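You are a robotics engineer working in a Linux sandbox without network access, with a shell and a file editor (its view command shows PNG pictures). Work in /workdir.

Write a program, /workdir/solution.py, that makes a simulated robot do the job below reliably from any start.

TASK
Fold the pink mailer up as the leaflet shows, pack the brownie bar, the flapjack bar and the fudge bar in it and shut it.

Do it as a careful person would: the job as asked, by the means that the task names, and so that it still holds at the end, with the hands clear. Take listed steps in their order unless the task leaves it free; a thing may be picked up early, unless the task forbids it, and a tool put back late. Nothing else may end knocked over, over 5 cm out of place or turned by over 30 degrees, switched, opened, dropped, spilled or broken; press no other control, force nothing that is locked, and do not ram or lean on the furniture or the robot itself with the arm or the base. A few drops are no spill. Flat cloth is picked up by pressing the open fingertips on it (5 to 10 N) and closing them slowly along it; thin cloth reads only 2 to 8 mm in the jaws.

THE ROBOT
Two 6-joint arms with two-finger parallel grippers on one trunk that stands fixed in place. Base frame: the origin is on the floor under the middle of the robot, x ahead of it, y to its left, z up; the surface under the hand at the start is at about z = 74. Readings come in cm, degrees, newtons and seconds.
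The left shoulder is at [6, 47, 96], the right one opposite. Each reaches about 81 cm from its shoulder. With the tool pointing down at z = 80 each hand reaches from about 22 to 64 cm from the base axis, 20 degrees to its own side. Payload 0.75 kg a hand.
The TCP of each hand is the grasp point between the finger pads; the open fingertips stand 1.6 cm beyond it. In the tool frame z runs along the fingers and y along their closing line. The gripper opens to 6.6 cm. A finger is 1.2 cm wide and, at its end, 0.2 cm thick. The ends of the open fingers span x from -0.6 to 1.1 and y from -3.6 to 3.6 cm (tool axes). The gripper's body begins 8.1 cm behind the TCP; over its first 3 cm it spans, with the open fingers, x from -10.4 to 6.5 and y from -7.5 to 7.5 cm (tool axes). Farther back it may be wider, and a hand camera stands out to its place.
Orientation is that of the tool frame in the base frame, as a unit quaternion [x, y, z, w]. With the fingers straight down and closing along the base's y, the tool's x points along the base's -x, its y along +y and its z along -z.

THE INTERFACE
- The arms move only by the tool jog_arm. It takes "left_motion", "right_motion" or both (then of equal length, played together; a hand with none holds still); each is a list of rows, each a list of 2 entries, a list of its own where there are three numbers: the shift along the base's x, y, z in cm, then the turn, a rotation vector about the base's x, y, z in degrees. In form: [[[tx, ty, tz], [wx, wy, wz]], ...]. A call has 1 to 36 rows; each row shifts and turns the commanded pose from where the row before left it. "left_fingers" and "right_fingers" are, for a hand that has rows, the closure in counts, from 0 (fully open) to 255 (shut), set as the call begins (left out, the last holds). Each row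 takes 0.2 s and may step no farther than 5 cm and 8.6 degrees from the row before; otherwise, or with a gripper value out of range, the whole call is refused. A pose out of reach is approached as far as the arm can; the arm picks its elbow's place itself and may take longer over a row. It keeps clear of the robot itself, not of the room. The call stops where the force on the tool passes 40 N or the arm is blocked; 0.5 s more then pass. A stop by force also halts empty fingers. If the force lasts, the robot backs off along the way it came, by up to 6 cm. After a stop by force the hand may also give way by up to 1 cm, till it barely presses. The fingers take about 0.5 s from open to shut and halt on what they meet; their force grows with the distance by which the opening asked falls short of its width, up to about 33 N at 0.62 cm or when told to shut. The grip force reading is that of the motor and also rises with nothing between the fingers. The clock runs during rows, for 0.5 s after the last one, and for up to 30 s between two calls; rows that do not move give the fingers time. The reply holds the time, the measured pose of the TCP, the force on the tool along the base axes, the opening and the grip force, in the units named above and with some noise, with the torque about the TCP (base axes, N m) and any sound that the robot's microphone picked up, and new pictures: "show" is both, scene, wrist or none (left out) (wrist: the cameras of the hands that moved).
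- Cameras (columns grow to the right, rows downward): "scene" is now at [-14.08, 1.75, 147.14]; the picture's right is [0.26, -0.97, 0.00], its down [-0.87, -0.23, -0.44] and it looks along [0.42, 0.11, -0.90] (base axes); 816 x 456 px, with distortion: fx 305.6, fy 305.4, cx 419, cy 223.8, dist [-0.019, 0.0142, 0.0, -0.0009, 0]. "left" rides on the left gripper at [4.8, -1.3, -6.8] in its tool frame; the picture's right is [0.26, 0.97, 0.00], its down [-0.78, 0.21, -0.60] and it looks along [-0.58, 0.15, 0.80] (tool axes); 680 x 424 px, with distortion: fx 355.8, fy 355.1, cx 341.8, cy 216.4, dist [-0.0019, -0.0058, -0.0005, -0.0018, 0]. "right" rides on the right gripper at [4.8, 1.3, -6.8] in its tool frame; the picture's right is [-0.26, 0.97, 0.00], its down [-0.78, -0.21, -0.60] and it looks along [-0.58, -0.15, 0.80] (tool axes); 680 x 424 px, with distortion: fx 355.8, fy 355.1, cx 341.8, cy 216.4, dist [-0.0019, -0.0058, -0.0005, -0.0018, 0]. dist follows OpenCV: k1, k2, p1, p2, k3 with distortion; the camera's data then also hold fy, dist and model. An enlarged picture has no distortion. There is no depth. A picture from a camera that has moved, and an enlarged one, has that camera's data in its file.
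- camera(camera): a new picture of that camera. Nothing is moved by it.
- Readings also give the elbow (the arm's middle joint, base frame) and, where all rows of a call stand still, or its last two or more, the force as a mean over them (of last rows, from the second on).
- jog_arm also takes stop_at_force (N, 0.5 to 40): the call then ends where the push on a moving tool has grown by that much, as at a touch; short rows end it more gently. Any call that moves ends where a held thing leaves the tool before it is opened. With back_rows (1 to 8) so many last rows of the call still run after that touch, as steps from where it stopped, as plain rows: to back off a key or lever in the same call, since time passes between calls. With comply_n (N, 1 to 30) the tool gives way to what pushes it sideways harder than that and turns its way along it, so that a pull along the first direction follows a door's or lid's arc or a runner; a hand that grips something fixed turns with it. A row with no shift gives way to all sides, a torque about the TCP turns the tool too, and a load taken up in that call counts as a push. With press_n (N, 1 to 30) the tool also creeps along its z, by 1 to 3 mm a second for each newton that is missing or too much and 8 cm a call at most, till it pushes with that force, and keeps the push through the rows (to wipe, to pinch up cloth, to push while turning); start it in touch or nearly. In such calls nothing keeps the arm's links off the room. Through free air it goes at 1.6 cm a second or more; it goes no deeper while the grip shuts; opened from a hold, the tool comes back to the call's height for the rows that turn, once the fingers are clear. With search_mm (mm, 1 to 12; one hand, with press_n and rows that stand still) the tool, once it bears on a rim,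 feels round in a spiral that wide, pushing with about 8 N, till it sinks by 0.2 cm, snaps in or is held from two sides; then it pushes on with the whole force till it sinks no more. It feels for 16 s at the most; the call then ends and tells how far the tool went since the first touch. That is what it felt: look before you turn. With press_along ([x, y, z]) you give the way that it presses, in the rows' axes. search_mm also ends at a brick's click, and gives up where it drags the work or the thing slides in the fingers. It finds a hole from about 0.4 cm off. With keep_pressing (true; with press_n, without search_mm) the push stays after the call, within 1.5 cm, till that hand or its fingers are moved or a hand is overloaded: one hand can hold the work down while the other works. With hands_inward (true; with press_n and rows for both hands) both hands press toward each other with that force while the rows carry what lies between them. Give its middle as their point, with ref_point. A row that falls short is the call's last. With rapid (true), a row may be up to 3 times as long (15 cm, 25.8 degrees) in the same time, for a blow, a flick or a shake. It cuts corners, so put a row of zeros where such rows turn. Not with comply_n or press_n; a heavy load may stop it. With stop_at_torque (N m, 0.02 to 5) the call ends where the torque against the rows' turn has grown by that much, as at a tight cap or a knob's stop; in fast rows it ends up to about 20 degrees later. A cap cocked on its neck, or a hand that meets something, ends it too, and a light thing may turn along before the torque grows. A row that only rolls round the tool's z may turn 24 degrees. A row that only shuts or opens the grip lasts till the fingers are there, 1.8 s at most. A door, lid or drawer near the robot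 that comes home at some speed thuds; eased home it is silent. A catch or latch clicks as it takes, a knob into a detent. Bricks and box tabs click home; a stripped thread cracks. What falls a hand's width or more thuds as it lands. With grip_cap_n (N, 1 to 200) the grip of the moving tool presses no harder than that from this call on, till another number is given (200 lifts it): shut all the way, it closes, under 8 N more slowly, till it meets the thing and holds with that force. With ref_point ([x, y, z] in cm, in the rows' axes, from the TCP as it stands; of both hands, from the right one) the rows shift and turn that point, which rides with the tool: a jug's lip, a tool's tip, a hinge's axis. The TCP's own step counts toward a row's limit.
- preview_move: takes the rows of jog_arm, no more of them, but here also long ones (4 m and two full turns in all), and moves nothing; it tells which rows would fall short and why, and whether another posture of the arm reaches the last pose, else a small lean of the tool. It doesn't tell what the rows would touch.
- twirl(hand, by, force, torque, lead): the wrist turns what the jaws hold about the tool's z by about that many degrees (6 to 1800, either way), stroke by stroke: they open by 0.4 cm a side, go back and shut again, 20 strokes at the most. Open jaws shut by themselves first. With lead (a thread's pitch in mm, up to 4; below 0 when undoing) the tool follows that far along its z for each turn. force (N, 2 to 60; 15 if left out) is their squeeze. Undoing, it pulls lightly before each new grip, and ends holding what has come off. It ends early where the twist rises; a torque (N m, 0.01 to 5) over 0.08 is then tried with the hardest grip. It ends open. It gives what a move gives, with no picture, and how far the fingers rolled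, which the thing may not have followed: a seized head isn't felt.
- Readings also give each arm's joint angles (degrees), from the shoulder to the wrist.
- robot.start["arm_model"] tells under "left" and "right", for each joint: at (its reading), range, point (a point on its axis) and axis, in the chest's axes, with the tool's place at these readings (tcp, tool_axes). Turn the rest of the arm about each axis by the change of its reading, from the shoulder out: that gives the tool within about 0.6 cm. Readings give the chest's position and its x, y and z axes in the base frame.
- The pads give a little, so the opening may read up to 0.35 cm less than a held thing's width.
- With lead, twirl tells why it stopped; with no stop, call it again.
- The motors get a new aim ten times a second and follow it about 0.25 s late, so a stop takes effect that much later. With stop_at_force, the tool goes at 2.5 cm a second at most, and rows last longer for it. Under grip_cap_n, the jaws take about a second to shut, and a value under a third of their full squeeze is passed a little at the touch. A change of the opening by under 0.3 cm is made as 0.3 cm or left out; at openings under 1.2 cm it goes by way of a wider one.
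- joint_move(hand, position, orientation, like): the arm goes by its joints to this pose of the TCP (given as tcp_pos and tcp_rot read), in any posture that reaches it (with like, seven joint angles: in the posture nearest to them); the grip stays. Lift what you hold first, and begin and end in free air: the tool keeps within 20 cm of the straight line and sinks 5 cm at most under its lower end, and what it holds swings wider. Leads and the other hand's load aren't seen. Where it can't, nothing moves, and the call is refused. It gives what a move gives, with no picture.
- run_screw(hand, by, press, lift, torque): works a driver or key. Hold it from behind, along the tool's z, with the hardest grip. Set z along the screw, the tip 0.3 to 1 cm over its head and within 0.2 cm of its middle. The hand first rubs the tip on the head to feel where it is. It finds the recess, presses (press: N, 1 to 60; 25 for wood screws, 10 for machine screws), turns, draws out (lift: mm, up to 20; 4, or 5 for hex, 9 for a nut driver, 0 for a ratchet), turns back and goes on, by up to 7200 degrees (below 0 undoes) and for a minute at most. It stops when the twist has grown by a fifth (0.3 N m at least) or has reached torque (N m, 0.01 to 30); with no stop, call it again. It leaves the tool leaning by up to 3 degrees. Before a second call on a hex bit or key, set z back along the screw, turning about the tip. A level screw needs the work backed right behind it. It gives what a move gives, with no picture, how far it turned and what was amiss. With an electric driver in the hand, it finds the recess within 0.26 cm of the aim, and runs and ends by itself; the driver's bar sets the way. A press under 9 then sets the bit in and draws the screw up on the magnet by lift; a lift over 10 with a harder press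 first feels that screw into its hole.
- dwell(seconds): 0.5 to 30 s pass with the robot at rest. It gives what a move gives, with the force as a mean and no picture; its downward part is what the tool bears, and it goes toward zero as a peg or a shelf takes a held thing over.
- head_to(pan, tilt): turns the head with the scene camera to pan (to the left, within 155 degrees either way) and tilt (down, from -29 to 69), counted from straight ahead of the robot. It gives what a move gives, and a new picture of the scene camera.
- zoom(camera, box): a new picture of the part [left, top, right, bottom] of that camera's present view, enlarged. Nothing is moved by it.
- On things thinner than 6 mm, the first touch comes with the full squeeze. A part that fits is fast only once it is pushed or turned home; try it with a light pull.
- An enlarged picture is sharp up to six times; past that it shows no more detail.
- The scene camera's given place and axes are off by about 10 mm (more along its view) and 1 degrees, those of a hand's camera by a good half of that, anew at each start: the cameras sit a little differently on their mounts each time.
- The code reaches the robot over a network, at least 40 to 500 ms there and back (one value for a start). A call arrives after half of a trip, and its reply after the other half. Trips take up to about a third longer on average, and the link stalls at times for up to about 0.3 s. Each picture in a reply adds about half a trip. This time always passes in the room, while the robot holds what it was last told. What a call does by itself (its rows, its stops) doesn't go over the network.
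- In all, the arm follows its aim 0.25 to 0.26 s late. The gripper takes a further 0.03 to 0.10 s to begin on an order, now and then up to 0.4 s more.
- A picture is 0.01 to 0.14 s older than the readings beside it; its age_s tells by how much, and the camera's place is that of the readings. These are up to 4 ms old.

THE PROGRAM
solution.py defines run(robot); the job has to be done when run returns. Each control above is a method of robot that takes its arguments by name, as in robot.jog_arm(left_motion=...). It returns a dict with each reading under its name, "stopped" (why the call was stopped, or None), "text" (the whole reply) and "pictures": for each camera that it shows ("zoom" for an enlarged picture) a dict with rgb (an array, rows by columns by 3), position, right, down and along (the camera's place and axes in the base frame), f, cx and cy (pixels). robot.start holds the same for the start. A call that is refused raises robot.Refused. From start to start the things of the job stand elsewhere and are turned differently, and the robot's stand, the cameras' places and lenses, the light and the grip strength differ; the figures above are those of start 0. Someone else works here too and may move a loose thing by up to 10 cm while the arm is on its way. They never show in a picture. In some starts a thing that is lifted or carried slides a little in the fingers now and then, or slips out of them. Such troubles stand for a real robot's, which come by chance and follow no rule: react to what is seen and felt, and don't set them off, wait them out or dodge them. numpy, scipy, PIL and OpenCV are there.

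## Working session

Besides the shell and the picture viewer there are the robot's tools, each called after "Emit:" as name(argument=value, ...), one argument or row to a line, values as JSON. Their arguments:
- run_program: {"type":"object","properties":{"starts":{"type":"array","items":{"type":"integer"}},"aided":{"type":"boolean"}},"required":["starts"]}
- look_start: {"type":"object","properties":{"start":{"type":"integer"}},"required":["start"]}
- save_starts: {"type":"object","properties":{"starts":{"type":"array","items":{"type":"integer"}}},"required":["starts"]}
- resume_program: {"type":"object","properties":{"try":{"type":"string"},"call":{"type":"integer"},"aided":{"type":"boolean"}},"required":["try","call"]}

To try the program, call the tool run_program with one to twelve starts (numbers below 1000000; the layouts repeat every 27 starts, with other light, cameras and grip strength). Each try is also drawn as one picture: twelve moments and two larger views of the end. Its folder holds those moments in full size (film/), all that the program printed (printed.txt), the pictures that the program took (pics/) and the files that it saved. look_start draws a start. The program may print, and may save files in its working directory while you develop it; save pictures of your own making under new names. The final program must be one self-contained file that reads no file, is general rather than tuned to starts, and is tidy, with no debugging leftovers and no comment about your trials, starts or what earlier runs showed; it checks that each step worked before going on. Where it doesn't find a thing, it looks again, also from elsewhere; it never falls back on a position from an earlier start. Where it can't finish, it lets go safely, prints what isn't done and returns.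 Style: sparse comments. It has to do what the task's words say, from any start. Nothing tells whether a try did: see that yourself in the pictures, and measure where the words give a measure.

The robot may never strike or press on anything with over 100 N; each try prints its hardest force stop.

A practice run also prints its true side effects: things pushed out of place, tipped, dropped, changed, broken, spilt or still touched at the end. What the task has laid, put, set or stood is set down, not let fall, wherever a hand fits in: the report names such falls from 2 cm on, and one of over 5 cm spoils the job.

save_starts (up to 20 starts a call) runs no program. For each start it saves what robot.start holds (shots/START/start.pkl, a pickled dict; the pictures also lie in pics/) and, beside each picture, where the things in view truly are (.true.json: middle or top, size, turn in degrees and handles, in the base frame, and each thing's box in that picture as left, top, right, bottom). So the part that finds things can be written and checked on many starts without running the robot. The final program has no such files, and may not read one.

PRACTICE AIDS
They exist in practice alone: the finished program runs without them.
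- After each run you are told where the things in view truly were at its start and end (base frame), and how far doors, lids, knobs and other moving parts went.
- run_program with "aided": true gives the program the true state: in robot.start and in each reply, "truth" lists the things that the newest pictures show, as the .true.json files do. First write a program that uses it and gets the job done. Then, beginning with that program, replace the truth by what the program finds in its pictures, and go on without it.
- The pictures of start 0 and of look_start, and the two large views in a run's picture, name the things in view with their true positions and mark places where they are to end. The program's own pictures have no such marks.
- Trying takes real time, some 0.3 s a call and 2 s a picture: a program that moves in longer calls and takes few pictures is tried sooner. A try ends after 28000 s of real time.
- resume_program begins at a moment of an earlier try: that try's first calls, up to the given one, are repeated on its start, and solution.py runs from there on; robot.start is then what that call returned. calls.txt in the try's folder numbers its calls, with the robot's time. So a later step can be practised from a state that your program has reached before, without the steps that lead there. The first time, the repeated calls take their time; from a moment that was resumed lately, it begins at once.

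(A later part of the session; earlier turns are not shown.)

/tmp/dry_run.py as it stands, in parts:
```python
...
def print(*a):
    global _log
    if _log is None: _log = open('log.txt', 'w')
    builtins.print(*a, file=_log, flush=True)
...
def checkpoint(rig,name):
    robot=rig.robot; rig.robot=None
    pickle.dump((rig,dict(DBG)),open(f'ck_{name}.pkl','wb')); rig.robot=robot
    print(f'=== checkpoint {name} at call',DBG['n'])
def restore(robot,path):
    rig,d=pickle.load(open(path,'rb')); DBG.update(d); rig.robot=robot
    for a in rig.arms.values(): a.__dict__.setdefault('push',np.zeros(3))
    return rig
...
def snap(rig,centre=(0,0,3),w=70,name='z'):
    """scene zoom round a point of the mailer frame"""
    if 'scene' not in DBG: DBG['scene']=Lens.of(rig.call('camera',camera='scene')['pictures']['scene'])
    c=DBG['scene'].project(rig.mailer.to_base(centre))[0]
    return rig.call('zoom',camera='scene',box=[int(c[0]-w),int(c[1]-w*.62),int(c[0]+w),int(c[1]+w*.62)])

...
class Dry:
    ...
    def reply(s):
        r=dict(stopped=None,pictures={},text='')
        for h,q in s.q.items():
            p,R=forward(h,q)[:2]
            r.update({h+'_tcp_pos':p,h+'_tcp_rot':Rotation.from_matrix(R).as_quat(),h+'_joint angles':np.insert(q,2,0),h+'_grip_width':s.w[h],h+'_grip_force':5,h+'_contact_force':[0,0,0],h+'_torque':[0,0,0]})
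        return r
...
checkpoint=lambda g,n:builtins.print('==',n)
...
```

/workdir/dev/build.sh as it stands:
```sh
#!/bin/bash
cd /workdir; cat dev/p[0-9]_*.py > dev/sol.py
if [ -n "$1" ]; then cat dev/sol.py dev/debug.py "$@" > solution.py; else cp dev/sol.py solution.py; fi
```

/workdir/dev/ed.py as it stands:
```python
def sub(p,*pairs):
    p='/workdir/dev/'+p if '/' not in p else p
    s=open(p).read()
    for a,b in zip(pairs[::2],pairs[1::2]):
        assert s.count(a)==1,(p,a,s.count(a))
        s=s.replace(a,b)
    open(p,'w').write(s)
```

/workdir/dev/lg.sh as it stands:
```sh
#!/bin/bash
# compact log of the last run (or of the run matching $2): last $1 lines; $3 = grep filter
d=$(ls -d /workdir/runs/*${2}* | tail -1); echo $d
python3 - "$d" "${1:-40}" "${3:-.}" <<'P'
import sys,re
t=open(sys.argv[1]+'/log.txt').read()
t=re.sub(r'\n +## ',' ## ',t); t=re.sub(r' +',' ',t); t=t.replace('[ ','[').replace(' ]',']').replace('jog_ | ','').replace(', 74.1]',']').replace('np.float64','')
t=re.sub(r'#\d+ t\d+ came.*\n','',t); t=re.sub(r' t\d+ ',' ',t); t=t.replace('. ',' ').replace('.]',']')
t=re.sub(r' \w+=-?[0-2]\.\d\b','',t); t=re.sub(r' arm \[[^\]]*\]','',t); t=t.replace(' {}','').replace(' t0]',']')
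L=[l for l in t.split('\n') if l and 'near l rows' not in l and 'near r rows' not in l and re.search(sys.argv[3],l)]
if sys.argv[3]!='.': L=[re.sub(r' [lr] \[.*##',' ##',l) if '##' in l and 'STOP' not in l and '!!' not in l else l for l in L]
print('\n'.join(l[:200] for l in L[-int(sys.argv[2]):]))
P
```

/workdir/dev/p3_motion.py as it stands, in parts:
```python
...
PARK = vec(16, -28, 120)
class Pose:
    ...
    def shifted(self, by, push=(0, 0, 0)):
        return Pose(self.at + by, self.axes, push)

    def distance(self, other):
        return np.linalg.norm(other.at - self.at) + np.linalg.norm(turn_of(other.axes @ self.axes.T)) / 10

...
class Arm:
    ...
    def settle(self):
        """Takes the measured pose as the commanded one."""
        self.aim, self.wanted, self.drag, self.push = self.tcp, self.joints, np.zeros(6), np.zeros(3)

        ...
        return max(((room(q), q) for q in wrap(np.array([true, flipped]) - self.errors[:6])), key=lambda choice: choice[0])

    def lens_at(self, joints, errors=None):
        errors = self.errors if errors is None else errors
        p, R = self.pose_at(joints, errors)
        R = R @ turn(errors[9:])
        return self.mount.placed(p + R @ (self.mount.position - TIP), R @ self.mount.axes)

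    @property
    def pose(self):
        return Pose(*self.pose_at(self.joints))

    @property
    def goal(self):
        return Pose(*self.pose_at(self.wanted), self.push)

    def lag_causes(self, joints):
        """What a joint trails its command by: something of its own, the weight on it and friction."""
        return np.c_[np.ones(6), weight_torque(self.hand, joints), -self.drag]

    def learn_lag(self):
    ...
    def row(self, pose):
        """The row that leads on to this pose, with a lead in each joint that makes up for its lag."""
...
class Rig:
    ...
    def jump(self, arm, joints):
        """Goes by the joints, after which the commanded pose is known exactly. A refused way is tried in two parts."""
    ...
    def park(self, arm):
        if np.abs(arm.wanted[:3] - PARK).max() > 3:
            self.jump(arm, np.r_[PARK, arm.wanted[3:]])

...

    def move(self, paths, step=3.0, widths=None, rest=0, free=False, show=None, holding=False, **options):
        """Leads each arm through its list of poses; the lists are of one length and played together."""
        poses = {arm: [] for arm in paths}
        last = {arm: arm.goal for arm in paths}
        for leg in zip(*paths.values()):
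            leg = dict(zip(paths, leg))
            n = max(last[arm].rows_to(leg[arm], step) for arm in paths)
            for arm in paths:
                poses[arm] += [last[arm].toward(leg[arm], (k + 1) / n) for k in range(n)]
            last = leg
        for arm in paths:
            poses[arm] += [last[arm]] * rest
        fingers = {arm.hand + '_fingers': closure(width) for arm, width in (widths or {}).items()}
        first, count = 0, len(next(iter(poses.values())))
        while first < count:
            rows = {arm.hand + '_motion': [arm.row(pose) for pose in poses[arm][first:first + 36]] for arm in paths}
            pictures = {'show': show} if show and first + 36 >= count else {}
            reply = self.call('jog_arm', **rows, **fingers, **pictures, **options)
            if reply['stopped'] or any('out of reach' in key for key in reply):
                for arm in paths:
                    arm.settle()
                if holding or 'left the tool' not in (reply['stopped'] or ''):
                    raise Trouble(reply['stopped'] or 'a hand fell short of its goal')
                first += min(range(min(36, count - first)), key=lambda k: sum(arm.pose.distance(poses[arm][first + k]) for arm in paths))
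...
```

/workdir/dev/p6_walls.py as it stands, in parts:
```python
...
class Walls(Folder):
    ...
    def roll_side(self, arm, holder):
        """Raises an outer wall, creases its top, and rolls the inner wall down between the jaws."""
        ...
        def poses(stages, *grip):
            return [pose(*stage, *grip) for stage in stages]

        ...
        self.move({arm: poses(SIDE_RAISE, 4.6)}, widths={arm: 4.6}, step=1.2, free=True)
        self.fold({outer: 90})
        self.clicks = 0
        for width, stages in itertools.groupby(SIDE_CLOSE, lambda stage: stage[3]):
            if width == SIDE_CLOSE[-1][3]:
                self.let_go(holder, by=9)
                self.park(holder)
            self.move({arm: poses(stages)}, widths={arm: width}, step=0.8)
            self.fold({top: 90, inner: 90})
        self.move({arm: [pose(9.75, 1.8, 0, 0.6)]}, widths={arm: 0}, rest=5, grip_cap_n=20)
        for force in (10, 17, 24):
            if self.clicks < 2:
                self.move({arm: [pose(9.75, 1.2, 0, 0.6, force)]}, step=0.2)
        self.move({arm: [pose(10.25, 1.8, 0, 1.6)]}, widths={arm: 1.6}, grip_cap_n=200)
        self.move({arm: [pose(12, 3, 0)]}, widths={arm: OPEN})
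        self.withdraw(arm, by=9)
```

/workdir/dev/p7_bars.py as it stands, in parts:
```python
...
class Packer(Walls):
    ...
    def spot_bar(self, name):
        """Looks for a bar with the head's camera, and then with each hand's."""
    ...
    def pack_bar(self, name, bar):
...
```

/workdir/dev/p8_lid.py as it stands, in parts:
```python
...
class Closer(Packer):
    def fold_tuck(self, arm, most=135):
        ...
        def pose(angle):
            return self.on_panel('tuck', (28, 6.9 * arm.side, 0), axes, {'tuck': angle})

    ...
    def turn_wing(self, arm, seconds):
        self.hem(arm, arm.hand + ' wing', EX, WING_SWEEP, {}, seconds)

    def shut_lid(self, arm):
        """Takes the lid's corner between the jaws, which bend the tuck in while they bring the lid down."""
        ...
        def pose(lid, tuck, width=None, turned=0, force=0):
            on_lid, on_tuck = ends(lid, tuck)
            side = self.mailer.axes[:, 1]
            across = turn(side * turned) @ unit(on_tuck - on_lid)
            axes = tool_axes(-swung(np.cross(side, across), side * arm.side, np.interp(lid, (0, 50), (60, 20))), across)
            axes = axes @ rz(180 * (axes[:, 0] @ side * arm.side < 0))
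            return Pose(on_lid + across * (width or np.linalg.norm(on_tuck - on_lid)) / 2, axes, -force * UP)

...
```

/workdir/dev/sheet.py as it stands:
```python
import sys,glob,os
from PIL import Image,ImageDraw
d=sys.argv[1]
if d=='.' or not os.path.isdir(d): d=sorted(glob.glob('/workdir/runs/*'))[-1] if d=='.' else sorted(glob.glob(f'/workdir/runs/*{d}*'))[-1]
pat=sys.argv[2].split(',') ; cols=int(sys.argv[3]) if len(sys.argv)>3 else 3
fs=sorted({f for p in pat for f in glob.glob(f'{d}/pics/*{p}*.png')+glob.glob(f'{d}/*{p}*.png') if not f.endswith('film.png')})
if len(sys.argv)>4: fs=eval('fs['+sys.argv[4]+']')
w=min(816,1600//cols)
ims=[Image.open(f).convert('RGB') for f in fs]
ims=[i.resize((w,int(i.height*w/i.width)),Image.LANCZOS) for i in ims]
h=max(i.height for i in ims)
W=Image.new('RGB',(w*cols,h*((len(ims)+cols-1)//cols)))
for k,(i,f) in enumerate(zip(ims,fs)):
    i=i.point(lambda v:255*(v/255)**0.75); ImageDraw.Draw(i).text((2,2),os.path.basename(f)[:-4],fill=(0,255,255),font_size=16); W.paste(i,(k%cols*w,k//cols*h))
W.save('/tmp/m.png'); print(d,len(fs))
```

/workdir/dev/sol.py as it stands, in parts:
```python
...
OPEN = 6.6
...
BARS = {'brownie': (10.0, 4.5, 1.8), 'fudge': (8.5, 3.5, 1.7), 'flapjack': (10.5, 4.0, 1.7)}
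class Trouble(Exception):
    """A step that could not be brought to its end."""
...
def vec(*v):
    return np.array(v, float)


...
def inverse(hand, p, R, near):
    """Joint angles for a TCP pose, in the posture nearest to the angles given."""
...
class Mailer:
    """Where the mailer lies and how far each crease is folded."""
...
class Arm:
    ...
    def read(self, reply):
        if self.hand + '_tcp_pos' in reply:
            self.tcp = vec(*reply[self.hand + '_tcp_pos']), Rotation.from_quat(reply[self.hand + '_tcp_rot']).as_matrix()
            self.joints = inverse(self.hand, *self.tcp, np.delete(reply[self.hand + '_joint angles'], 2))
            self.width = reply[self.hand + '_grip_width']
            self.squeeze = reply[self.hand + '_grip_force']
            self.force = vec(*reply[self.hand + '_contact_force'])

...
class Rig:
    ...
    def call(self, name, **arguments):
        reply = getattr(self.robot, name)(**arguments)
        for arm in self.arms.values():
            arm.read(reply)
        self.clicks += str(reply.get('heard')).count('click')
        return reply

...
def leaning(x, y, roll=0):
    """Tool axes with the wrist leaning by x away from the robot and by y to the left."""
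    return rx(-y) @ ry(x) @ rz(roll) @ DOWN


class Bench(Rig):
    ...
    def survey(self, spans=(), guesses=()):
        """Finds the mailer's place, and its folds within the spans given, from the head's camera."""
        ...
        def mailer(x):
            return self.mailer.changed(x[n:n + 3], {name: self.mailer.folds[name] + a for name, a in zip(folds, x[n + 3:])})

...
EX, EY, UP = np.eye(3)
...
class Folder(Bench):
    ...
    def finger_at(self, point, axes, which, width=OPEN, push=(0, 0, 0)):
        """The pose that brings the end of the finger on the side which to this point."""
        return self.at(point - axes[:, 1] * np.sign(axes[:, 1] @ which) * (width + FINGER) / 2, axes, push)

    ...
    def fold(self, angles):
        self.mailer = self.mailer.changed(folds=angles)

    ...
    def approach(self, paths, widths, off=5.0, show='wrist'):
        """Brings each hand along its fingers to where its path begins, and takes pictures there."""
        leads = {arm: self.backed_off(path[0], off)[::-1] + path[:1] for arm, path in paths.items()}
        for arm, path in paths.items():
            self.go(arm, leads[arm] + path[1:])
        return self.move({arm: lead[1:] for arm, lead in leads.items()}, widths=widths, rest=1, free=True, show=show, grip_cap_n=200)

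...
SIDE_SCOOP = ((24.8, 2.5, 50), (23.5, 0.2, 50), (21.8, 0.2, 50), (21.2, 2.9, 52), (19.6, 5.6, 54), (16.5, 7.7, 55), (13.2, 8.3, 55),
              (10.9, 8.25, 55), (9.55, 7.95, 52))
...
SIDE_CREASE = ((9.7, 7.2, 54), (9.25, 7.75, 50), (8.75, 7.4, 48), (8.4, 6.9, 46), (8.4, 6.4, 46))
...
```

```bash
cd /workdir; dev/lg.sh 90 056 | cut -c1-175; cd runs/056_start26; python3 ../../dev/sheet.py . 'zoom' 3; ls pics | grep png | tr '\n' ' '
```

```text
/workdir/runs/056_start26
#298 r [-1.46 -19.51 5.8] e[0.04 0.08 -0.12] F[2 1 4] w6.58/0 ## [[41.4, 0.7] 0] F=88 B=87 rfe=90 rbe=90 lt=88
 look [0.08 -0.16 -0.24] [23 0] {'right inner': (0.4)} [40.83 0.69 -0.93]
#299 r [-1.48 -19.38 1.77] e[0.02 0.22 0.04] F[1 2 4] w6.58/0 ## [[41.4, 0.7] 0] F=88 B=87 rfe=90 rbe=90 li=92
 look [-0.04 -0 0.03] [29 1] [40.79 0.69 -0.9]
#300 r [-1.47 -19.65 0.78] e[0.03 -0.05 0.06] F[1 2 4] w6.58/0
#301 r [-1.33 -19.81 -0.07] e[0.17 -0.21 0.01] F[-4 -4 21] w6.56/0
#302 r [-1.34 -19.59 -0.05] e[0.16 0.01 0.03] F[-0 -1 21] w5.95/5
#303 r [-1.33 -19.12 1.64] e[0.17 -0.21 0.2] F[-8 -10 16] w5.93/5
#304 r [-1.45 -19.95 5.51] e[0.05 -0.35 -0.41] F[2 2 0] w6.60/0 ## [[41.4, 0.7] 0] F=88 B=87 rfe=90 rbe=90 li=92 ri=9.2
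 look [0.07 -0.01 -0.23] [21 0] {'right inner': (9.1)} [40.87 0.68 -1.13]
#310 l [-1.03 4.98 2.8] e[0.17 -0.02 0.3] F[-8 9 3] w0.00/24 | r [-3.39 -22.75 5.04] e[-0.09 -0.12 -0.05] F[-5 -4 5] w6.60/0 ## [[41.4, 0.7] 0] F=88 B=87 lfe=90 lbe=90 lo=90 l
 look [-0.02 -0.13 0.19] [42 1] {'right inner': (9.6)} [40.85 0.55 -0.94]
#311 l [-1.14 4.83 0.16] e[0.06 -0.17 0.06] F[-2 4 20] w0.00/24
#312 r [-2.99 -7.64 10.53] e[0.31 -0.17 -0.08] F[-7 -7 2] w6.60/0
#313 r [-3.02 -6.07 8.68] e[0.28 -0.02 -0.15] F[-2 -4 9] w6.53/0
#314 r [-3.39 -16.05 14.45] e[-0.09 0.16 -0.42] F[8 5 -4] w6.60/0
#315 r [-3.33 -8.64 6.13] e[-0.03 -0.28 -0.23] F[-1 -3 -8] w4.61/1
#316 r [-2.68 -7.38 5.15] e[-0.38 0.15 0.18] F[-6 -10 3] w4.62/0
#317 r [-2.08 -7.64 4.35] e[-0.28 0.14 0.37] F[-5 -8 4] w3.84/0
#318 r [-1.94 -7.99 3.29] e[-0.14 0.34 0.37] F[-6 -9 4] w2.69/0
#319 r [-1.94 -8.43 3.1] e[-0.14 0.44 0.9] F[-7 -10 9] w1.62/4
#320 l [-1.1 4.89 0.21] e[4.35 -1.61 -11.17] F[-4 3 3] w0.00/24 STOP stopped in row 1 (right hand): the held thing left the tool; the commanded pose is now the
 near l jump move<_dbg_move<let_go B88 fing/table=-0.7 fing/l.outer=0.0 fing/l.inner=0.0 fing/l.top=0.0 fing/l.front cam/other=0.4 fing/l.bac
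#322 l [-5.6 6.33 11.41] e[-0.14 -0.17 0.03] F[8 -10 -2] w0.00/24
#324 r [-1.94 -8.59 3.13] e[-0.14 0.68 1.33] F[0 4 5] w1.28/18
#325 r [-1.97 -8.71 3.13] e[-0.17 0.66 1.33] F[2 5 1] w1.28/17
#326 r [-1.96 -8.72 3.09] e[-0.16 0.65 1.89] F[-3 -1 19] w1.28/17
#327 r [-1.94 -8.72 3.05] e[-0.14 0.65 1.85] F[-5 -3 23] w1.28/18
#328 r [-1.95 -8.71 2.93] e[-0.15 0.66 1.73] F[-3 -0 28] w1.29/18
#329 r [-2.19 -9.84 2.31] e[-0.39 -0.47 0.51] F[3 4 -6] w1.62/3
#330 r [-1.91 -8.88 3.85] e[-0.11 -0.26 0.85] F[1 -1 -7] w6.60/0
#331 r [-4.92 -8.6 12.4] e[-0.34 0.02 0.84] F[0 -1 -6] w6.60/0
 survey clicks 0
#333 zoom ## [[41.8, 1.6] -1] lfe=90 lbe=90 lo=90 lt=88 li=92 rt=60 ri=46
 survey [41.2 1.52 -1.23] off [-0.6 -0.08 -0.23] (212, 24) B:89 F:88 ro:54 rt:55 ri:48
=== checkpoint h at call 333
#334 head ## [[41.8, 1.6] -1] lfe=90 lbe=90 lo=90 lt=88 li=92 rt=60 ri=46
#337 l [-11.05 31.9 8.09] e[0.16 0.07 0.07] F[2 -1 4] w6.60/0 ## [[41.8, 1.6] -1] F=88 B=88 lfe=90 lbe=90 lo=90 lt=88 li=92
 bar brownie [32.18 32.49 143.46] [-0.07 0.07 -0.05] 0.86 0 -12 0
#338 l [-9.64 30.75 2.7] e[0.05 -0.02 -0.1] F[-7 4 3] w6.60/0 ## [[41.8, 1.6] -1] F=88 B=88 lfe=90 lbe=90 lo=90 lt=88 li=92
 bar brownie [31.94 32.72 144.83] [-0.23 0.23 1.37] 0.4 0 -12 0
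#339 l [-9.98 30.79 0.78] e[-0.05 -0.2 0.18] F[3 -2 4] w6.60/0
#340 l [-10.22 30.94 0.58] e[-0.3 -0.05 -0.02] F[-2 -1 3] w4.51/4
#341 l [-10.25 30.97 3.66] e[-0.33 -0.02 0.06] F[-2 -0 -7] w4.51/4
#342 l [-1.18 10.42 9.05] e[-0.31 -0.06 -0.25] F[-8 10 -0] w4.51/4
#343 l [-0.56 4.9 9.31] e[-0.26 0.18 -0.09] F[-10 13 0] w4.51/4 ## [[41.8, 1.6] -1] F=88 B=88 lfe=90 lbe=90 lo=90 lt=88 li=92 ri=46
 in hand [-0.42 -0.4 1.2]
#344 l [0.62 4.75 1.96] e[-0.11 0.03 -0.04] F[-10 13 3] w4.51/4
#345 l [0.79 4.47 1.3] e[0.07 -0.26 0.09] F[-2 2 4] w4.51/3
#346 l [0.76 4.55 1.15] e[0.03 -0.17 -0.06] F[0 -0 2] w5.10/0
#347 l [-1.44 3.02 9.43] e[-0.29 0.13 -0.39] F[-1 1 -6] w5.10/0
#348 l [-5.03 1.86 13.27] e[-0.26 -0.36 -0.42] F[11 -17 -1] w5.10/0
#350 head ## [[41.8, 1.6] -1] lfe=90 lo=90 lt=88 rt=60 ri=46
#353 r [10.53 -34.47 8.3] e[-0.16 0.15 0.14] F[1 1 3] w6.60/0 ## [[41.8, 1.6] -1] F=88 B=88 rfe=89 rbe=89 ro=51 rt=60 ri=46
 bar fudge [50.53 -31.71 108.01] [-0.01 -0.22 -0.33] 0.84 180 -16 0
#354 r [9.89 -32.82 2.65] e[-0.15 0.2 -0.15] F[1 1 3] w6.60/0 ## [[41.8, 1.6] -1] F=88 B=88 rfe=89 rbe=89 ro=51 rt=60 ri=46
#355 r [6.49 -31.48 9.59] e[-0.01 0.05 0.02] F[10 6 -3] w6.60/0
/workdir/runs/056_start26 2
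353_zoom.png 356_right.png 357_right.png 362_right.png 369_left.png 369_right.png 393_zoom.png 394_scene.png 397_left.png 398_left.png 403_left.png 410_scene.png 413_right.png 414_right.png 
```

```bash
cd /workdir
cat > /tmp/b.py <<'P'
from ed import sub
sub('p3_motion.py',"""                for arm in paths:
                    arm.settle()
                if holding or 'left the tool' not in (reply['stopped'] or ''):
                    raise Trouble(reply['stopped'] or 'a hand fell short of its goal')
                first += min(range(min(36, count - first)), key=lambda k: sum(arm.pose.distance(poses[arm][first + k]) for arm in paths))
                for arm in paths:
                    arm.row(poses[arm][first])
                    self.jump(arm, inverse(arm.hand, *arm.aim, arm.wanted))
""","""                idle = {arm: arm.goal for arm in self.arms.values() if arm not in paths and not arm.parked}
                for arm in (*paths, *idle):
                    arm.settle()
                if holding or 'left the tool' not in (reply['stopped'] or ''):
                    raise Trouble(reply['stopped'] or 'a hand fell short of its goal')
                first += min(range(min(36, count - first)), key=lambda k: sum(arm.pose.distance(poses[arm][first + k]) for arm in paths))
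                self.regain({arm: poses[arm][first] for arm in paths} | idle)
""","""    def move(self, paths,""","""    def regain(self, goals):
        \"\"\"Takes up these poses again after a stop, which has reset what both hands are told.\"\"\"
        for arm, goal in goals.items():
            arm.row(goal.shifted(np.zeros(3)))
            self.jump(arm, inverse(arm.hand, *arm.aim, arm.wanted))
        self.move({arm: [goal] for arm, goal in goals.items()})

    def move(self, paths,""","""        if np.abs(arm.wanted[:3] - PARK).max() > 3:
""","""        if not arm.parked:
""","""    def lag_causes(self, joints):""","""    @property
    def parked(self):
        return np.abs(self.wanted[:3] - PARK).max() < 3

    def lag_causes(self, joints):""")
sub('p6_walls.py',"""            self.fold({top: 90, inner: 90})
""","""            self.fold({top: 90, inner: 90})
            snap(self, (0, 6 * s, 4))
""","""        for force in (10, 17, 24):""","""        snap(self, (0, 6 * s, 4))
        for force in (10, 17, 24):""")
P
dev/py /tmp/b.py; cat > /tmp/e.py <<'P'
def tries(f,n=3):
    for k in range(n):
        try: return f()
        except Trouble as t: print('   Trouble',t)
    raise Trouble('gave up')
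def steps(g):
    L,R=g.arms.values(); g.clicks=0
    sp={'back':(40,110),'front':(0,120)}
    for k in range(2):
        g.roll_side(R,L); print('   survey clicks',g.clicks)
        g.survey(sp|{'right outer':(0,95),'right top':(0,100),'right inner':(0,120)},[{'right outer':42,'right top':40,'right inner':45},{'right top':90,'right inner':90}])
        if g.clicks: break
    else: return
    checkpoint(g,'h')
    for name in BARS:
        tries(lambda:g.pack_bar(name,g.spot_bar(name)))
    g.survey(sp|{'lid':(0,30)})
    checkpoint(g,'i')
    g.fold_tuck(L); g.survey({'lid':(0,60),'tuck':(0,130)})
    checkpoint(g,'j')
    g.turn_wing(L,0); g.survey({'lid':(0,60),'tuck':(0,130),'left wing':(0,130)})
    g.turn_wing(R,8); g.survey({'lid':(0,60),'tuck':(0,130),'right wing':(0,130)})
    checkpoint(g,'k')
    g.shut_lid(L); g.survey({'lid':(0,95),'tuck':(0,130)})
    checkpoint(g,'l')
def run(robot):
    g=restore(robot,'../054_start26/ck_g.pkl'); g.__class__=Closer
    steps(g)
P
dev/build.sh /tmp/e.py
```

```text
(no output)
```

Emit:
resume_program(
  try="054_start26",
  call=295,
  aided=true,
)

```text
start 26: the program crashed; ended at 804 s after 35 calls; force stops 1, the hardest at 43 N; side effects: bake box right front ear is still touched; bake box right side is still touched; bake box right inner is still touched; picture: runs/057_start26/film.png
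truly, at the start (base frame, cm): pink mailer middle [31.5, -3.0, 74.1], turned -87.0 degrees; brownie bar middle [32.6, 32.6, 74.9], turned 144.0 degrees; pink mailer inside top [31.9, -2.9, 74.2], turned -87.0 degrees; flapjack bar middle [30.5, -34.2, 74.8], turned 31.0 degrees; fudge bar middle [51.3, -31.8, 74.8], turned 109.0 degrees; pink mailer left outer wall middle [30.9, 9.8, 74.1], turned to 0.0 degrees (shut 90.0, open 0.0); pink mailer left back ear middle [40.1, 9.5, 74.1], turned to 0.0 degrees (shut 90.0, open 0.0); pink mailer left wall top middle [30.7, 13.2, 74.1], turned to 0.0 degrees (shut 90.0, open 0.0); pink mailer left inner wall middle [30.6, 16.6, 74.1], turned to 0.0 degrees (shut 90.0, open 0.0); pink mailer back wall middle [40.8, -2.5, 74.1], turned to -0.0 degrees (shut 90.0, open 0.0); pink mailer left front ear middle [21.8, 8.6, 74.1], turned to -0.0 degrees (shut 90.0, open 0.0); pink mailer left lid wing middle [49.6, 9.1, 74.1], turned to 0.0 degrees (shut 90.0, open 0.0); pink mailer right inner wall middle [32.5, -22.6, 74.1], turned to 0.0 degrees (shut 90.0, open 0.0); pink mailer right wall top middle [32.3, -19.2, 74.1], turned to 0.0 degrees (shut 90.0, open 0.0); pink mailer front wall middle [22.3, -3.4, 74.1], turned to 0.0 degrees (shut 90.0, open 0.0); pink mailer right outer wall middle [32.2, -15.7, 74.1], turned to 0.0 degrees (shut 90.0, open 0.0)
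truly, at the end (base frame, cm): pink mailer middle [42.1, 1.4, 74.1], turned -91.0 degrees; brownie bar middle [32.6, 32.6, 74.9], turned 143.0 degrees; pink mailer inside top [42.5, 1.3, 74.2], turned -91.0 degrees; flapjack bar middle [30.5, -34.2, 74.8], turned 31.0 degrees; fudge bar middle [51.3, -31.8, 74.8], turned 109.0 degrees; pink mailer right wall top middle [41.9, -8.2, 80.7], turned to 0.3 degrees (shut 90.0, open 0.0); pink mailer right front ear middle [38.4, -7.9, 77.3], turned to 89.8 degrees (shut 90.0, open 0.0); pink mailer right outer wall middle [41.9, -8.2, 77.3], turned to 90.3 degrees (shut 90.0, open 0.0); pink mailer right inner wall middle [41.9, -7.9, 84.1], turned to 5.6 degrees (shut 90.0, open 0.0); pink mailer right back ear middle [45.5, -8.0, 77.3], turned to 90.8 degrees (shut 90.0, open 0.0); pink mailer right lid wing middle [48.6, -10.0, 86.6], turned to 0.0 degrees (shut 90.0, open 0.0); pink mailer front wall middle [35.9, 1.5, 77.3], turned to 87.1 degrees (shut 90.0, open 0.0); pink mailer back wall middle [48.4, 1.2, 77.4], turned to 86.9 degrees (shut 90.0, open 0.0); pink mailer lid middle [48.9, 1.2, 86.5], turned to 0.3 degrees (shut 90.0, open 0.0); pink mailer left wall top middle [42.3, 10.7, 80.6], turned to 87.7 degrees (shut 90.0, open 0.0); pink mailer left inner wall middle [42.3, 10.5, 77.5], turned to 92.3 degrees (shut 90.0, open 0.0)
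truly, parts that move: pink mailer left outer wall turns from 90 (shut) to 0 (open) degrees: 0 at the start, 0 to 89.6 on the way, 89.6 at the end; pink mailer left back ear turns from 90 (shut) to 0 (open) degrees: 0 at the start, 0 to 89.5 on the way, 89.5 at the end; pink mailer left wall top turns from 90 (shut) to 0 (open) degrees: 0 at the start, 0 to 87.7 on the way, 87.7 at the end; pink mailer left inner wall turns from 90 (shut) to 0 (open) degrees: 0 at the start, 0 to 92.5 on the way, 92.3 at the end; pink mailer back wall turns from 90 (shut) to 0 (open) degrees: -0 at the start, -0 to 87 on the way, 86.9 at the end; pink mailer left front ear turns from 90 (shut) to 0 (open) degrees: -0 at the start, -0 to 89.5 on the way, 89.5 at the end; pink mailer left lid wing turns from 90 (shut) to 0 (open) degrees: 0 at the start, 0 to 1.7 on the way, 1.7 at the end; pink mailer right inner wall turns from 90 (shut) to 0 (open) degrees: 0 at the start, -12.5 to 27.7 on the way, 5.6 at the end
Traceback (most recent call last):
  File "solution.py", line 1615, in run
    steps(g)
    ~~~~~^^^
  File "solution.py", line 1597, in steps
    g.roll_side(R,L); print('   survey clicks',g.clicks)
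    ~~~~~~~~~~~^^^^^
  File "solution.py", line 1219, in roll_side
    self.move({arm: [pose(9.75, 1.2, 0, 0.6, force)]}, step=0.2)
    ~~~~~~~~~^^^^^^^^^^^^^^^^^^^^^^^^^^^^^^^^^^^^^^^^^^^^^^^^^^^
  File "solution.py", line 1544, in _dbg_move
    r=_move(self,paths,*a,**k)
  File "solution.py", line 768, in move
    raise Trouble(reply['stopped'] or 'a hand fell short of its goal')
sol_dbg.Trouble: stopped in row 3 (right hand): the force on the tool passed its limit at 43 N (the readings are from after the stop); the commanded pose is now the measured one
```

```bash
cd /workdir; dev/lg.sh 90 057 | cut -c1-190 | sed 's/lfe=90 //; s/lbe=90 //; s/lo=90 lt=88 li=92//'
```

```text
/workdir/runs/057_start26
#298 r [-1.55 -19.55 5.77] e[-0.05 0.05 -0.15] F[-0 1 4] w6.58/0 ## [[41.4, 0.7] 0] F=88 B=87 rfe=90 rbe=90 lt=88
 look [0.05 -0.19 -0.22] [21 0] {'right inner': (0.6)} [40.8 0.66 -0.92]
#299 r [-1.48 -19.36 1.76] e[0.02 0.24 0.04] F[0 1 4] w6.58/0 ## [[41.4, 0.7] 0] F=88 B=87 rfe=90 rbe=90 li=92
 look [-0.03 0.03 0.07] [29 1] [40.77 0.69 -0.85]
#300 r [-1.47 -19.58 0.82] e[0.03 0.02 0.09] F[0 1 3] w6.58/0
#301 r [-1.57 -19.72 -0.07] e[-0.07 -0.12 0.01] F[-4 -3 22] w6.56/0
#302 r [-1.55 -19.57 -0.08] e[-0.05 0.03 -0.01] F[-5 -3 21] w6.21/5
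#303 r [-1.5 -19.06 1.6] e[-0 -0.04 0.1] F[-8 -10 17] w6.05/6
#304 r [-1.46 -19.8 5.51] e[0.04 -0.21 -0.42] F[4 4 1] w6.56/0 ## [[41.5, 0.8] -1] F=88 B=87 rfe=90 rbe=90 lt=88 ri=7.5
 look [0.13 0.04 -0.27] [21 0] {'right inner': (7.9)} [40.9 0.73 -1.12]
#310 l [-1.02 4.96 2.8] e[0.18 -0.04 0.3] F[-8 10 3] w0.00/24 | r [-3.27 -22.69 5] e[0.03 -0.06 -0.09] F[-5 -3 5] w6.56/0 ## [[41.5, 0.8] -1] F=88 B=87  ri=7.5
 look [0.07 -0.14 -0.14] [38 0] {'right inner': (7.7)} [40.97 0.59 -1.27]
#311 l [-1.14 4.87 0.15] e[0.06 -0.13 0.05] F[-7 7 20] w0.00/24
#312 r [-3.04 -7.68 10.61] e[0.26 -0.21 -0] F[-6 -7 2] w6.56/0
#313 r [-2.21 -6.59 9.19] e[1.09 -0.54 0.36] F[-5 -13 13] w6.48/0
#314 r [-3.34 -15.96 14.45] e[-0.04 0.25 -0.42] F[8 5 -6] w6.56/0
#315 r [-3.27 -8.82 6.15] e[0.03 -0.46 -0.21] F[-1 -3 -7] w4.59/1
#316 r [-2.64 -7.56 4.88] e[-0.34 -0.04 -0.09] F[-5 -9 3] w4.57/0
#317 zoom ## [[41.5, 0.8] -1] F=87 rfe=91 rbe=91  ro=87
#318 r [-2.02 -7.55 4.66] e[-0.22 0.23 0.68] F[-6 -8 8] w3.81/1
#319 zoom ## [[41.5, 0.8] -1] F=87 rfe=91 rbe=91  ro=90 rt=3.5 ri=4.7
#320 r [-1.78 -7.8 4.43] e[0.02 0.52 1.51] F[-8 -13 19] w2.74/5
#321 zoom ## [[41.6, 0.9] 0] F=87 rfe=103 rbe=102  ro=91 rt=5.4 ri=10
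#322 r [-1.69 -8.26 4.4] e[0.11 0.61 2.2] F[-9 -16 24] w1.75/9
#323 zoom ## [[41.7, 0.9] 0] F=87 rfe=106 rbe=105  ro=91 rt=4.0 ri=14
#324 l [-5.54 6.37 11.27] e[-0.08 -0.11 -0.1] F[8 -11 -2] w0.00/24
#326 r [-1.41 -8.19 4.62] e[0.39 1.08 2.82] F[-2 0 32] w1.12/11
#327 zoom ## [[42.0, 1.2] -1] F=87 B=87 rfe=99 rbe=99 lt=88 li=92 ro=91 ri=13
#328 r [-1.37 -8.29 4.67] e[0.43 1.08 2.87] F[-4 -4 26] w0.95/18
#329 zoom ## [[42.0, 1.2] -1] F=87 B=87 rfe=95 rbe=95 lt=88 li=92 ro=91 ri=9.4
#330 r [-1.29 -8.52 4.84] e[0.51 0.85 3.64] F[-4 -3 2] w0.32/19 STOP stopped in row 3 (right hand): the force on the tool passed its limit at 43 N (the reading
```

```bash
cd /workdir/runs/057_start26; ls film; cat calls.txt | tail -38 | cut -c1-90 | head -24; python3 ../../dev/sheet.py . 'zoom' 3
```

```text
00_727s.png
01_727s.png
02_727s.png
03_767s.png
04_767s.png
05_767s.png
06_767s.png
07_767s.png
08_767s.png
09_804s.png
10_804s.png
11_804s.png
293 725.1 s jog_arm
294 727.1 s joint_move
295 727.4 s zoom
296 732.4 s joint_move
297 734.4 s joint_move
298 736.2 s jog_arm
299 738.1 s jog_arm
300 739.9 s jog_arm
301 742.1 s jog_arm
302 743.9 s jog_arm
303 747.5 s jog_arm
304 750.5 s jog_arm
305 753.0 s joint_move
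306 755.7 s joint_move
307 757.6 s joint_move
308 759.6 s joint_move
309 761.7 s joint_move
310 763.7 s jog_arm
311 767.0 s jog_arm
312 773.5 s jog_arm
313 776.3 s jog_arm
314 779.1 s jog_arm
315 783.2 s jog_arm
316 786.5 s jog_arm
/workdir/runs/057_start26 7
```

View /workdir/runs/057_start26/film.png

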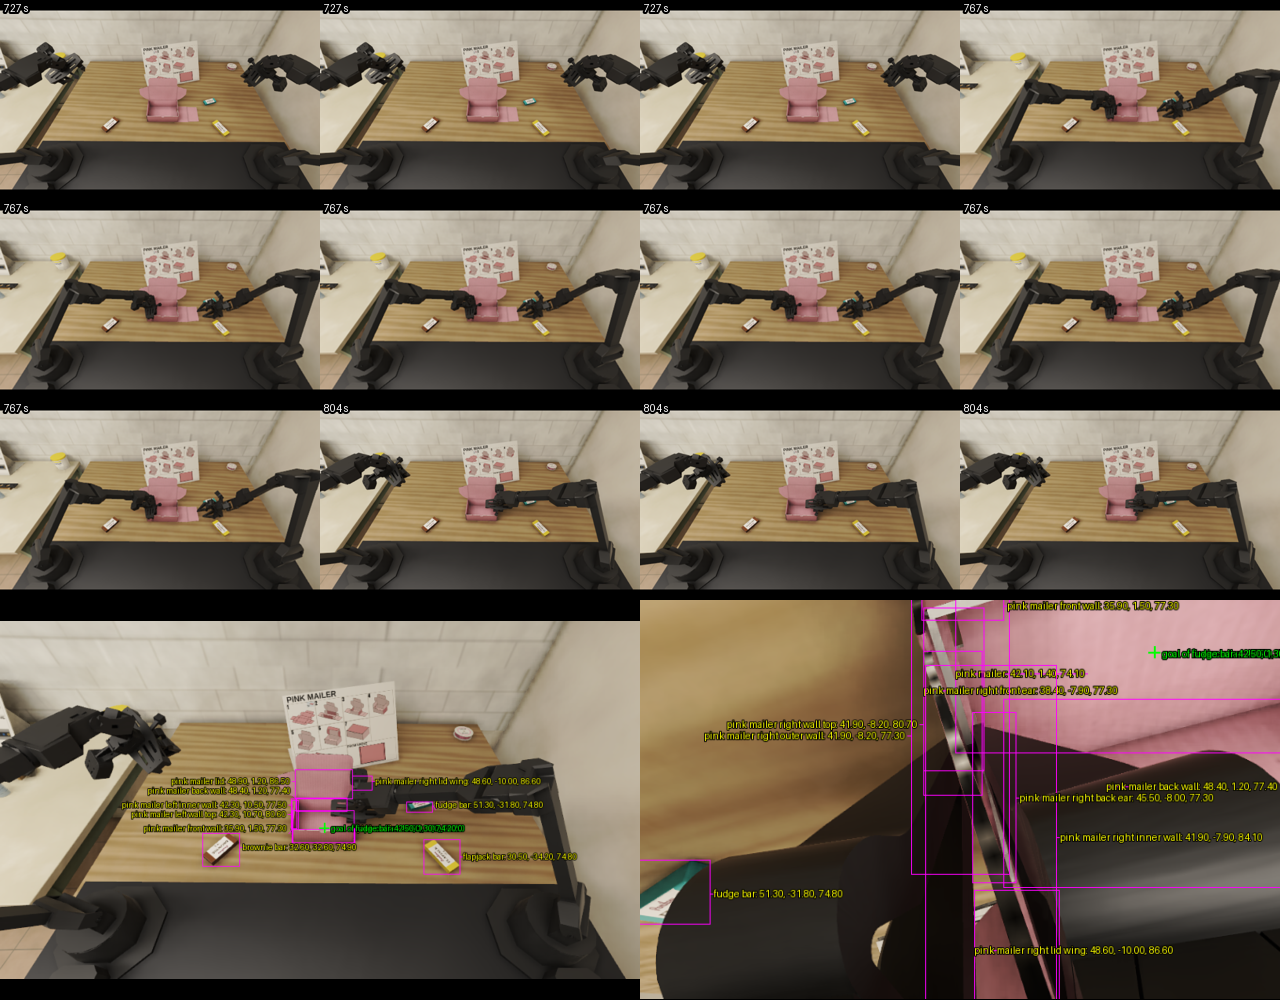

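```bash
cd /workdir; cp /tmp/e.py /tmp/e_full.py; cat > /tmp/e2.py <<'P'
def run(robot):
    g=restore(robot,'../054_start26/ck_g.pkl'); g.__class__=Closer; g.clicks=0
    L,R=g.arms.values(); s=-1; arm=R
    g.mailer=Mailer(40.97,0.59,-1.27,g.mailer.folds)
    for a in (L,R): a.read(robot.start); a.settle()
    snap(g,(0,-8,5),50)
    def pose(y, z, lean, width=OPEN, push=0):
        x, back = np.interp(lean, (15, 42), (-1.8, -3.3)), np.interp(lean, (15, 42), (-18, -8))
        return g.finger_at(vec(x, y * s, z), leaning(back, lean * s), s * EY, width, -push * UP)
    g.call('camera',camera='right')
    g.regain({R:pose(*SIDE_SCOOP[-1])})
    for st in SIDE_CREASE[1:]:
        g.move({R:[pose(*st)]},step=0.4); snap(g,(0,-8,5),50)
P
dev/build.sh /tmp/e2.py
```

```text
(no output)
```

Emit:
resume_program(
  try="057_start26",
  call=312,
  aided=true,
)

```text
start 26: the program ran to its end; ended at 783 s after 12 calls; force stops 0; side effects: bake box is still touched; bake box right roll is still touched; picture: runs/058_start26/film.png
truly, at the start (base frame, cm): pink mailer middle [31.5, -3.0, 74.1], turned -87.0 degrees; brownie bar middle [32.6, 32.6, 74.9], turned 144.0 degrees; pink mailer inside top [31.9, -2.9, 74.2], turned -87.0 degrees; flapjack bar middle [30.5, -34.2, 74.8], turned 31.0 degrees; fudge bar middle [51.3, -31.8, 74.8], turned 109.0 degrees; pink mailer left outer wall middle [30.9, 9.8, 74.1], turned to 0.0 degrees (shut 90.0, open 0.0); pink mailer left back ear middle [40.1, 9.5, 74.1], turned to 0.0 degrees (shut 90.0, open 0.0); pink mailer left wall top middle [30.7, 13.2, 74.1], turned to 0.0 degrees (shut 90.0, open 0.0); pink mailer left inner wall middle [30.6, 16.6, 74.1], turned to 0.0 degrees (shut 90.0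, open 0.0); pink mailer back wall middle [40.8, -2.5, 74.1], turned to -0.0 degrees (shut 90.0, open 0.0); pink mailer left front ear middle [21.8, 8.6, 74.1], turned to -0.0 degrees (shut 90.0, open 0.0); pink mailer left lid wing middle [49.6, 9.1, 74.1], turned to 0.0 degrees (shut 90.0, open 0.0); pink mailer right inner wall middle [32.5, -22.6, 74.1], turned to 0.0 degrees (shut 90.0, open 0.0); pink mailer right wall top middle [32.3, -19.2, 74.1], turned to 0.0 degrees (shut 90.0, open 0.0); pink mailer front wall middle [22.3, -3.4, 74.1], turned to 0.0 degrees (shut 90.0, open 0.0); pink mailer right outer wall middle [32.2, -15.7, 74.1], turned to 0.0 degrees (shut 90.0, open 0.0)
truly, at the end (base frame, cm): pink mailer middle [41.5, 0.8, 74.1], turned -91.0 degrees; brownie bar middle [32.6, 32.6, 74.9], turned 143.0 degrees; pink mailer inside top [41.9, 0.8, 74.2], turned -91.0 degrees; flapjack bar middle [30.5, -34.2, 74.8], turned 31.0 degrees; fudge bar middle [51.3, -31.8, 74.8], turned 109.0 degrees; pink mailer right inner wall middle [41.4, -7.3, 83.9], turned to 10.5 degrees (shut 90.0, open 0.0); pink mailer left inner wall middle [41.6, 9.9, 77.4], turned to 92.4 degrees (shut 90.0, open 0.0); pink mailer right wall top middle [41.4, -8.5, 80.7], turned to 10.1 degrees (shut 90.0, open 0.0); pink mailer left wall top middle [41.6, 10.1, 80.5], turned to 87.7 degrees (shut 90.0, open 0.0); pink mailer left back ear middle [45.2, 10.1, 77.3], turned to 89.5 degrees (shut 90.0, open 0.0); pink mailer front wall middle [35.3, 0.8, 77.3], turned to 87.4 degrees (shut 90.0, open 0.0); pink mailer right outer wall middle [41.4, -8.7, 77.3], turned to 91.9 degrees (shut 90.0, open 0.0); pink mailer right front ear middle [37.2, -6.7, 77.2], turned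 to 133.4 degrees (shut 90.0, open 0.0); pink mailer back wall middle [47.8, 0.7, 77.3], turned to 87.0 degrees (shut 90.0, open 0.0); pink mailer right lid wing middle [48.1, -10.5, 86.6], turned to 0.0 degrees (shut 90.0, open 0.0); pink mailer right back ear middle [45.5, -7.0, 77.3], turned to 126.8 degrees (shut 90.0, open 0.0)
truly, parts that move: pink mailer left outer wall turns from 90 (shut) to 0 (open) degrees: 0 at the start, 0 to 89.6 on the way, 89.6 at the end; pink mailer left back ear turns from 90 (shut) to 0 (open) degrees: 0 at the start, 0 to 89.5 on the way, 89.5 at the end; pink mailer left wall top turns from 90 (shut) to 0 (open) degrees: 0 at the start, 0 to 87.7 on the way, 87.7 at the end; pink mailer left inner wall turns from 90 (shut) to 0 (open) degrees: 0 at the start, 0 to 92.5 on the way, 92.4 at the end; pink mailer back wall turns from 90 (shut) to 0 (open) degrees: -0 at the start, -0 to 87 on the way, 87 at the end; pink mailer left front ear turns from 90 (shut) to 0 (open) degrees: -0 at the start, -0 to -0 on the way, -0 at the end; pink mailer left lid wing turns from 90 (shut) to 0 (open) degrees: 0 at the start, 0 to 1.7 on the way, 1.7 at the end; pink mailer right inner wall turns from 90 (shut) to 0 (open) degrees: 0 at the start, 0 to 27.7 on the way, 10.5 at the end
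```

```bash
cd /workdir; dev/lg.sh 90 058 | cut -c1-190 | sed 's/lfe=90 //; s/lbe=90 //; s/lo=90 lt=88 li=92//'; cd runs/058_start26; python3 - <<'P'
import cv2,glob,numpy as np
f=sorted(glob.glob('pics/*zoom.png'))+sorted(glob.glob('pics/*right.png')); print(f)
a=[cv2.resize(cv2.imread(x),(520,300),interpolation=cv2.INTER_AREA) for x in f[-6:]]
cv2.imwrite('/tmp/m.png',np.vstack([np.hstack(a[:3]),np.hstack(a[3:6])]))
P
```

```text
/workdir/runs/058_start26
#296 zoom ## [[41.5, 0.8] -1] F=88 B=87 rfe=90 rbe=90  ro=85 rt=4.1 ri=13
#299 r [-3.16 -7.56 10.48] e[0.14 -0.09 -0.13] F[-1 -0 3] w6.56/1
#300 r [-3.05 -7.06 10.14] e[0.25 0.02 -0.2] F[-6 -8 3] w6.56/0
#301 zoom ## [[41.5, 0.8] -1] F=88 B=87 rfe=90  ro=90 ri=12
#302 r [-2.7 -6.98 9.73] e[0.6 -0.49 -0.19] F[-6 -11 4] w6.58/0
#303 zoom ## [[41.5, 0.8] -1] F=88 B=87 rfe=90 rbe=90  ro=90 rt=5.5 ri=12
#304 r [-2.15 -6.88 9.33] e[1.15 -0.83 -0] F[-7 -14 8] w6.58/0
#305 zoom ## [[41.5, 0.8] -1] F=88 B=87 rfe=111 rbe=104  ro=91 rt=8.3 ri=11
#306 r [-2.03 -6.73 9.31] e[1.27 -0.68 0.48] F[-6 -14 10] w6.54/0
#307 zoom ## [[41.5, 0.8] -1] F=88 B=87 rfe=133  ro=92 rt=11 ri=10
['pics/373_zoom.png', 'pics/378_zoom.png', 'pics/380_zoom.png', 'pics/382_zoom.png', 'pics/384_zoom.png', 'pics/374_right.png']
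```

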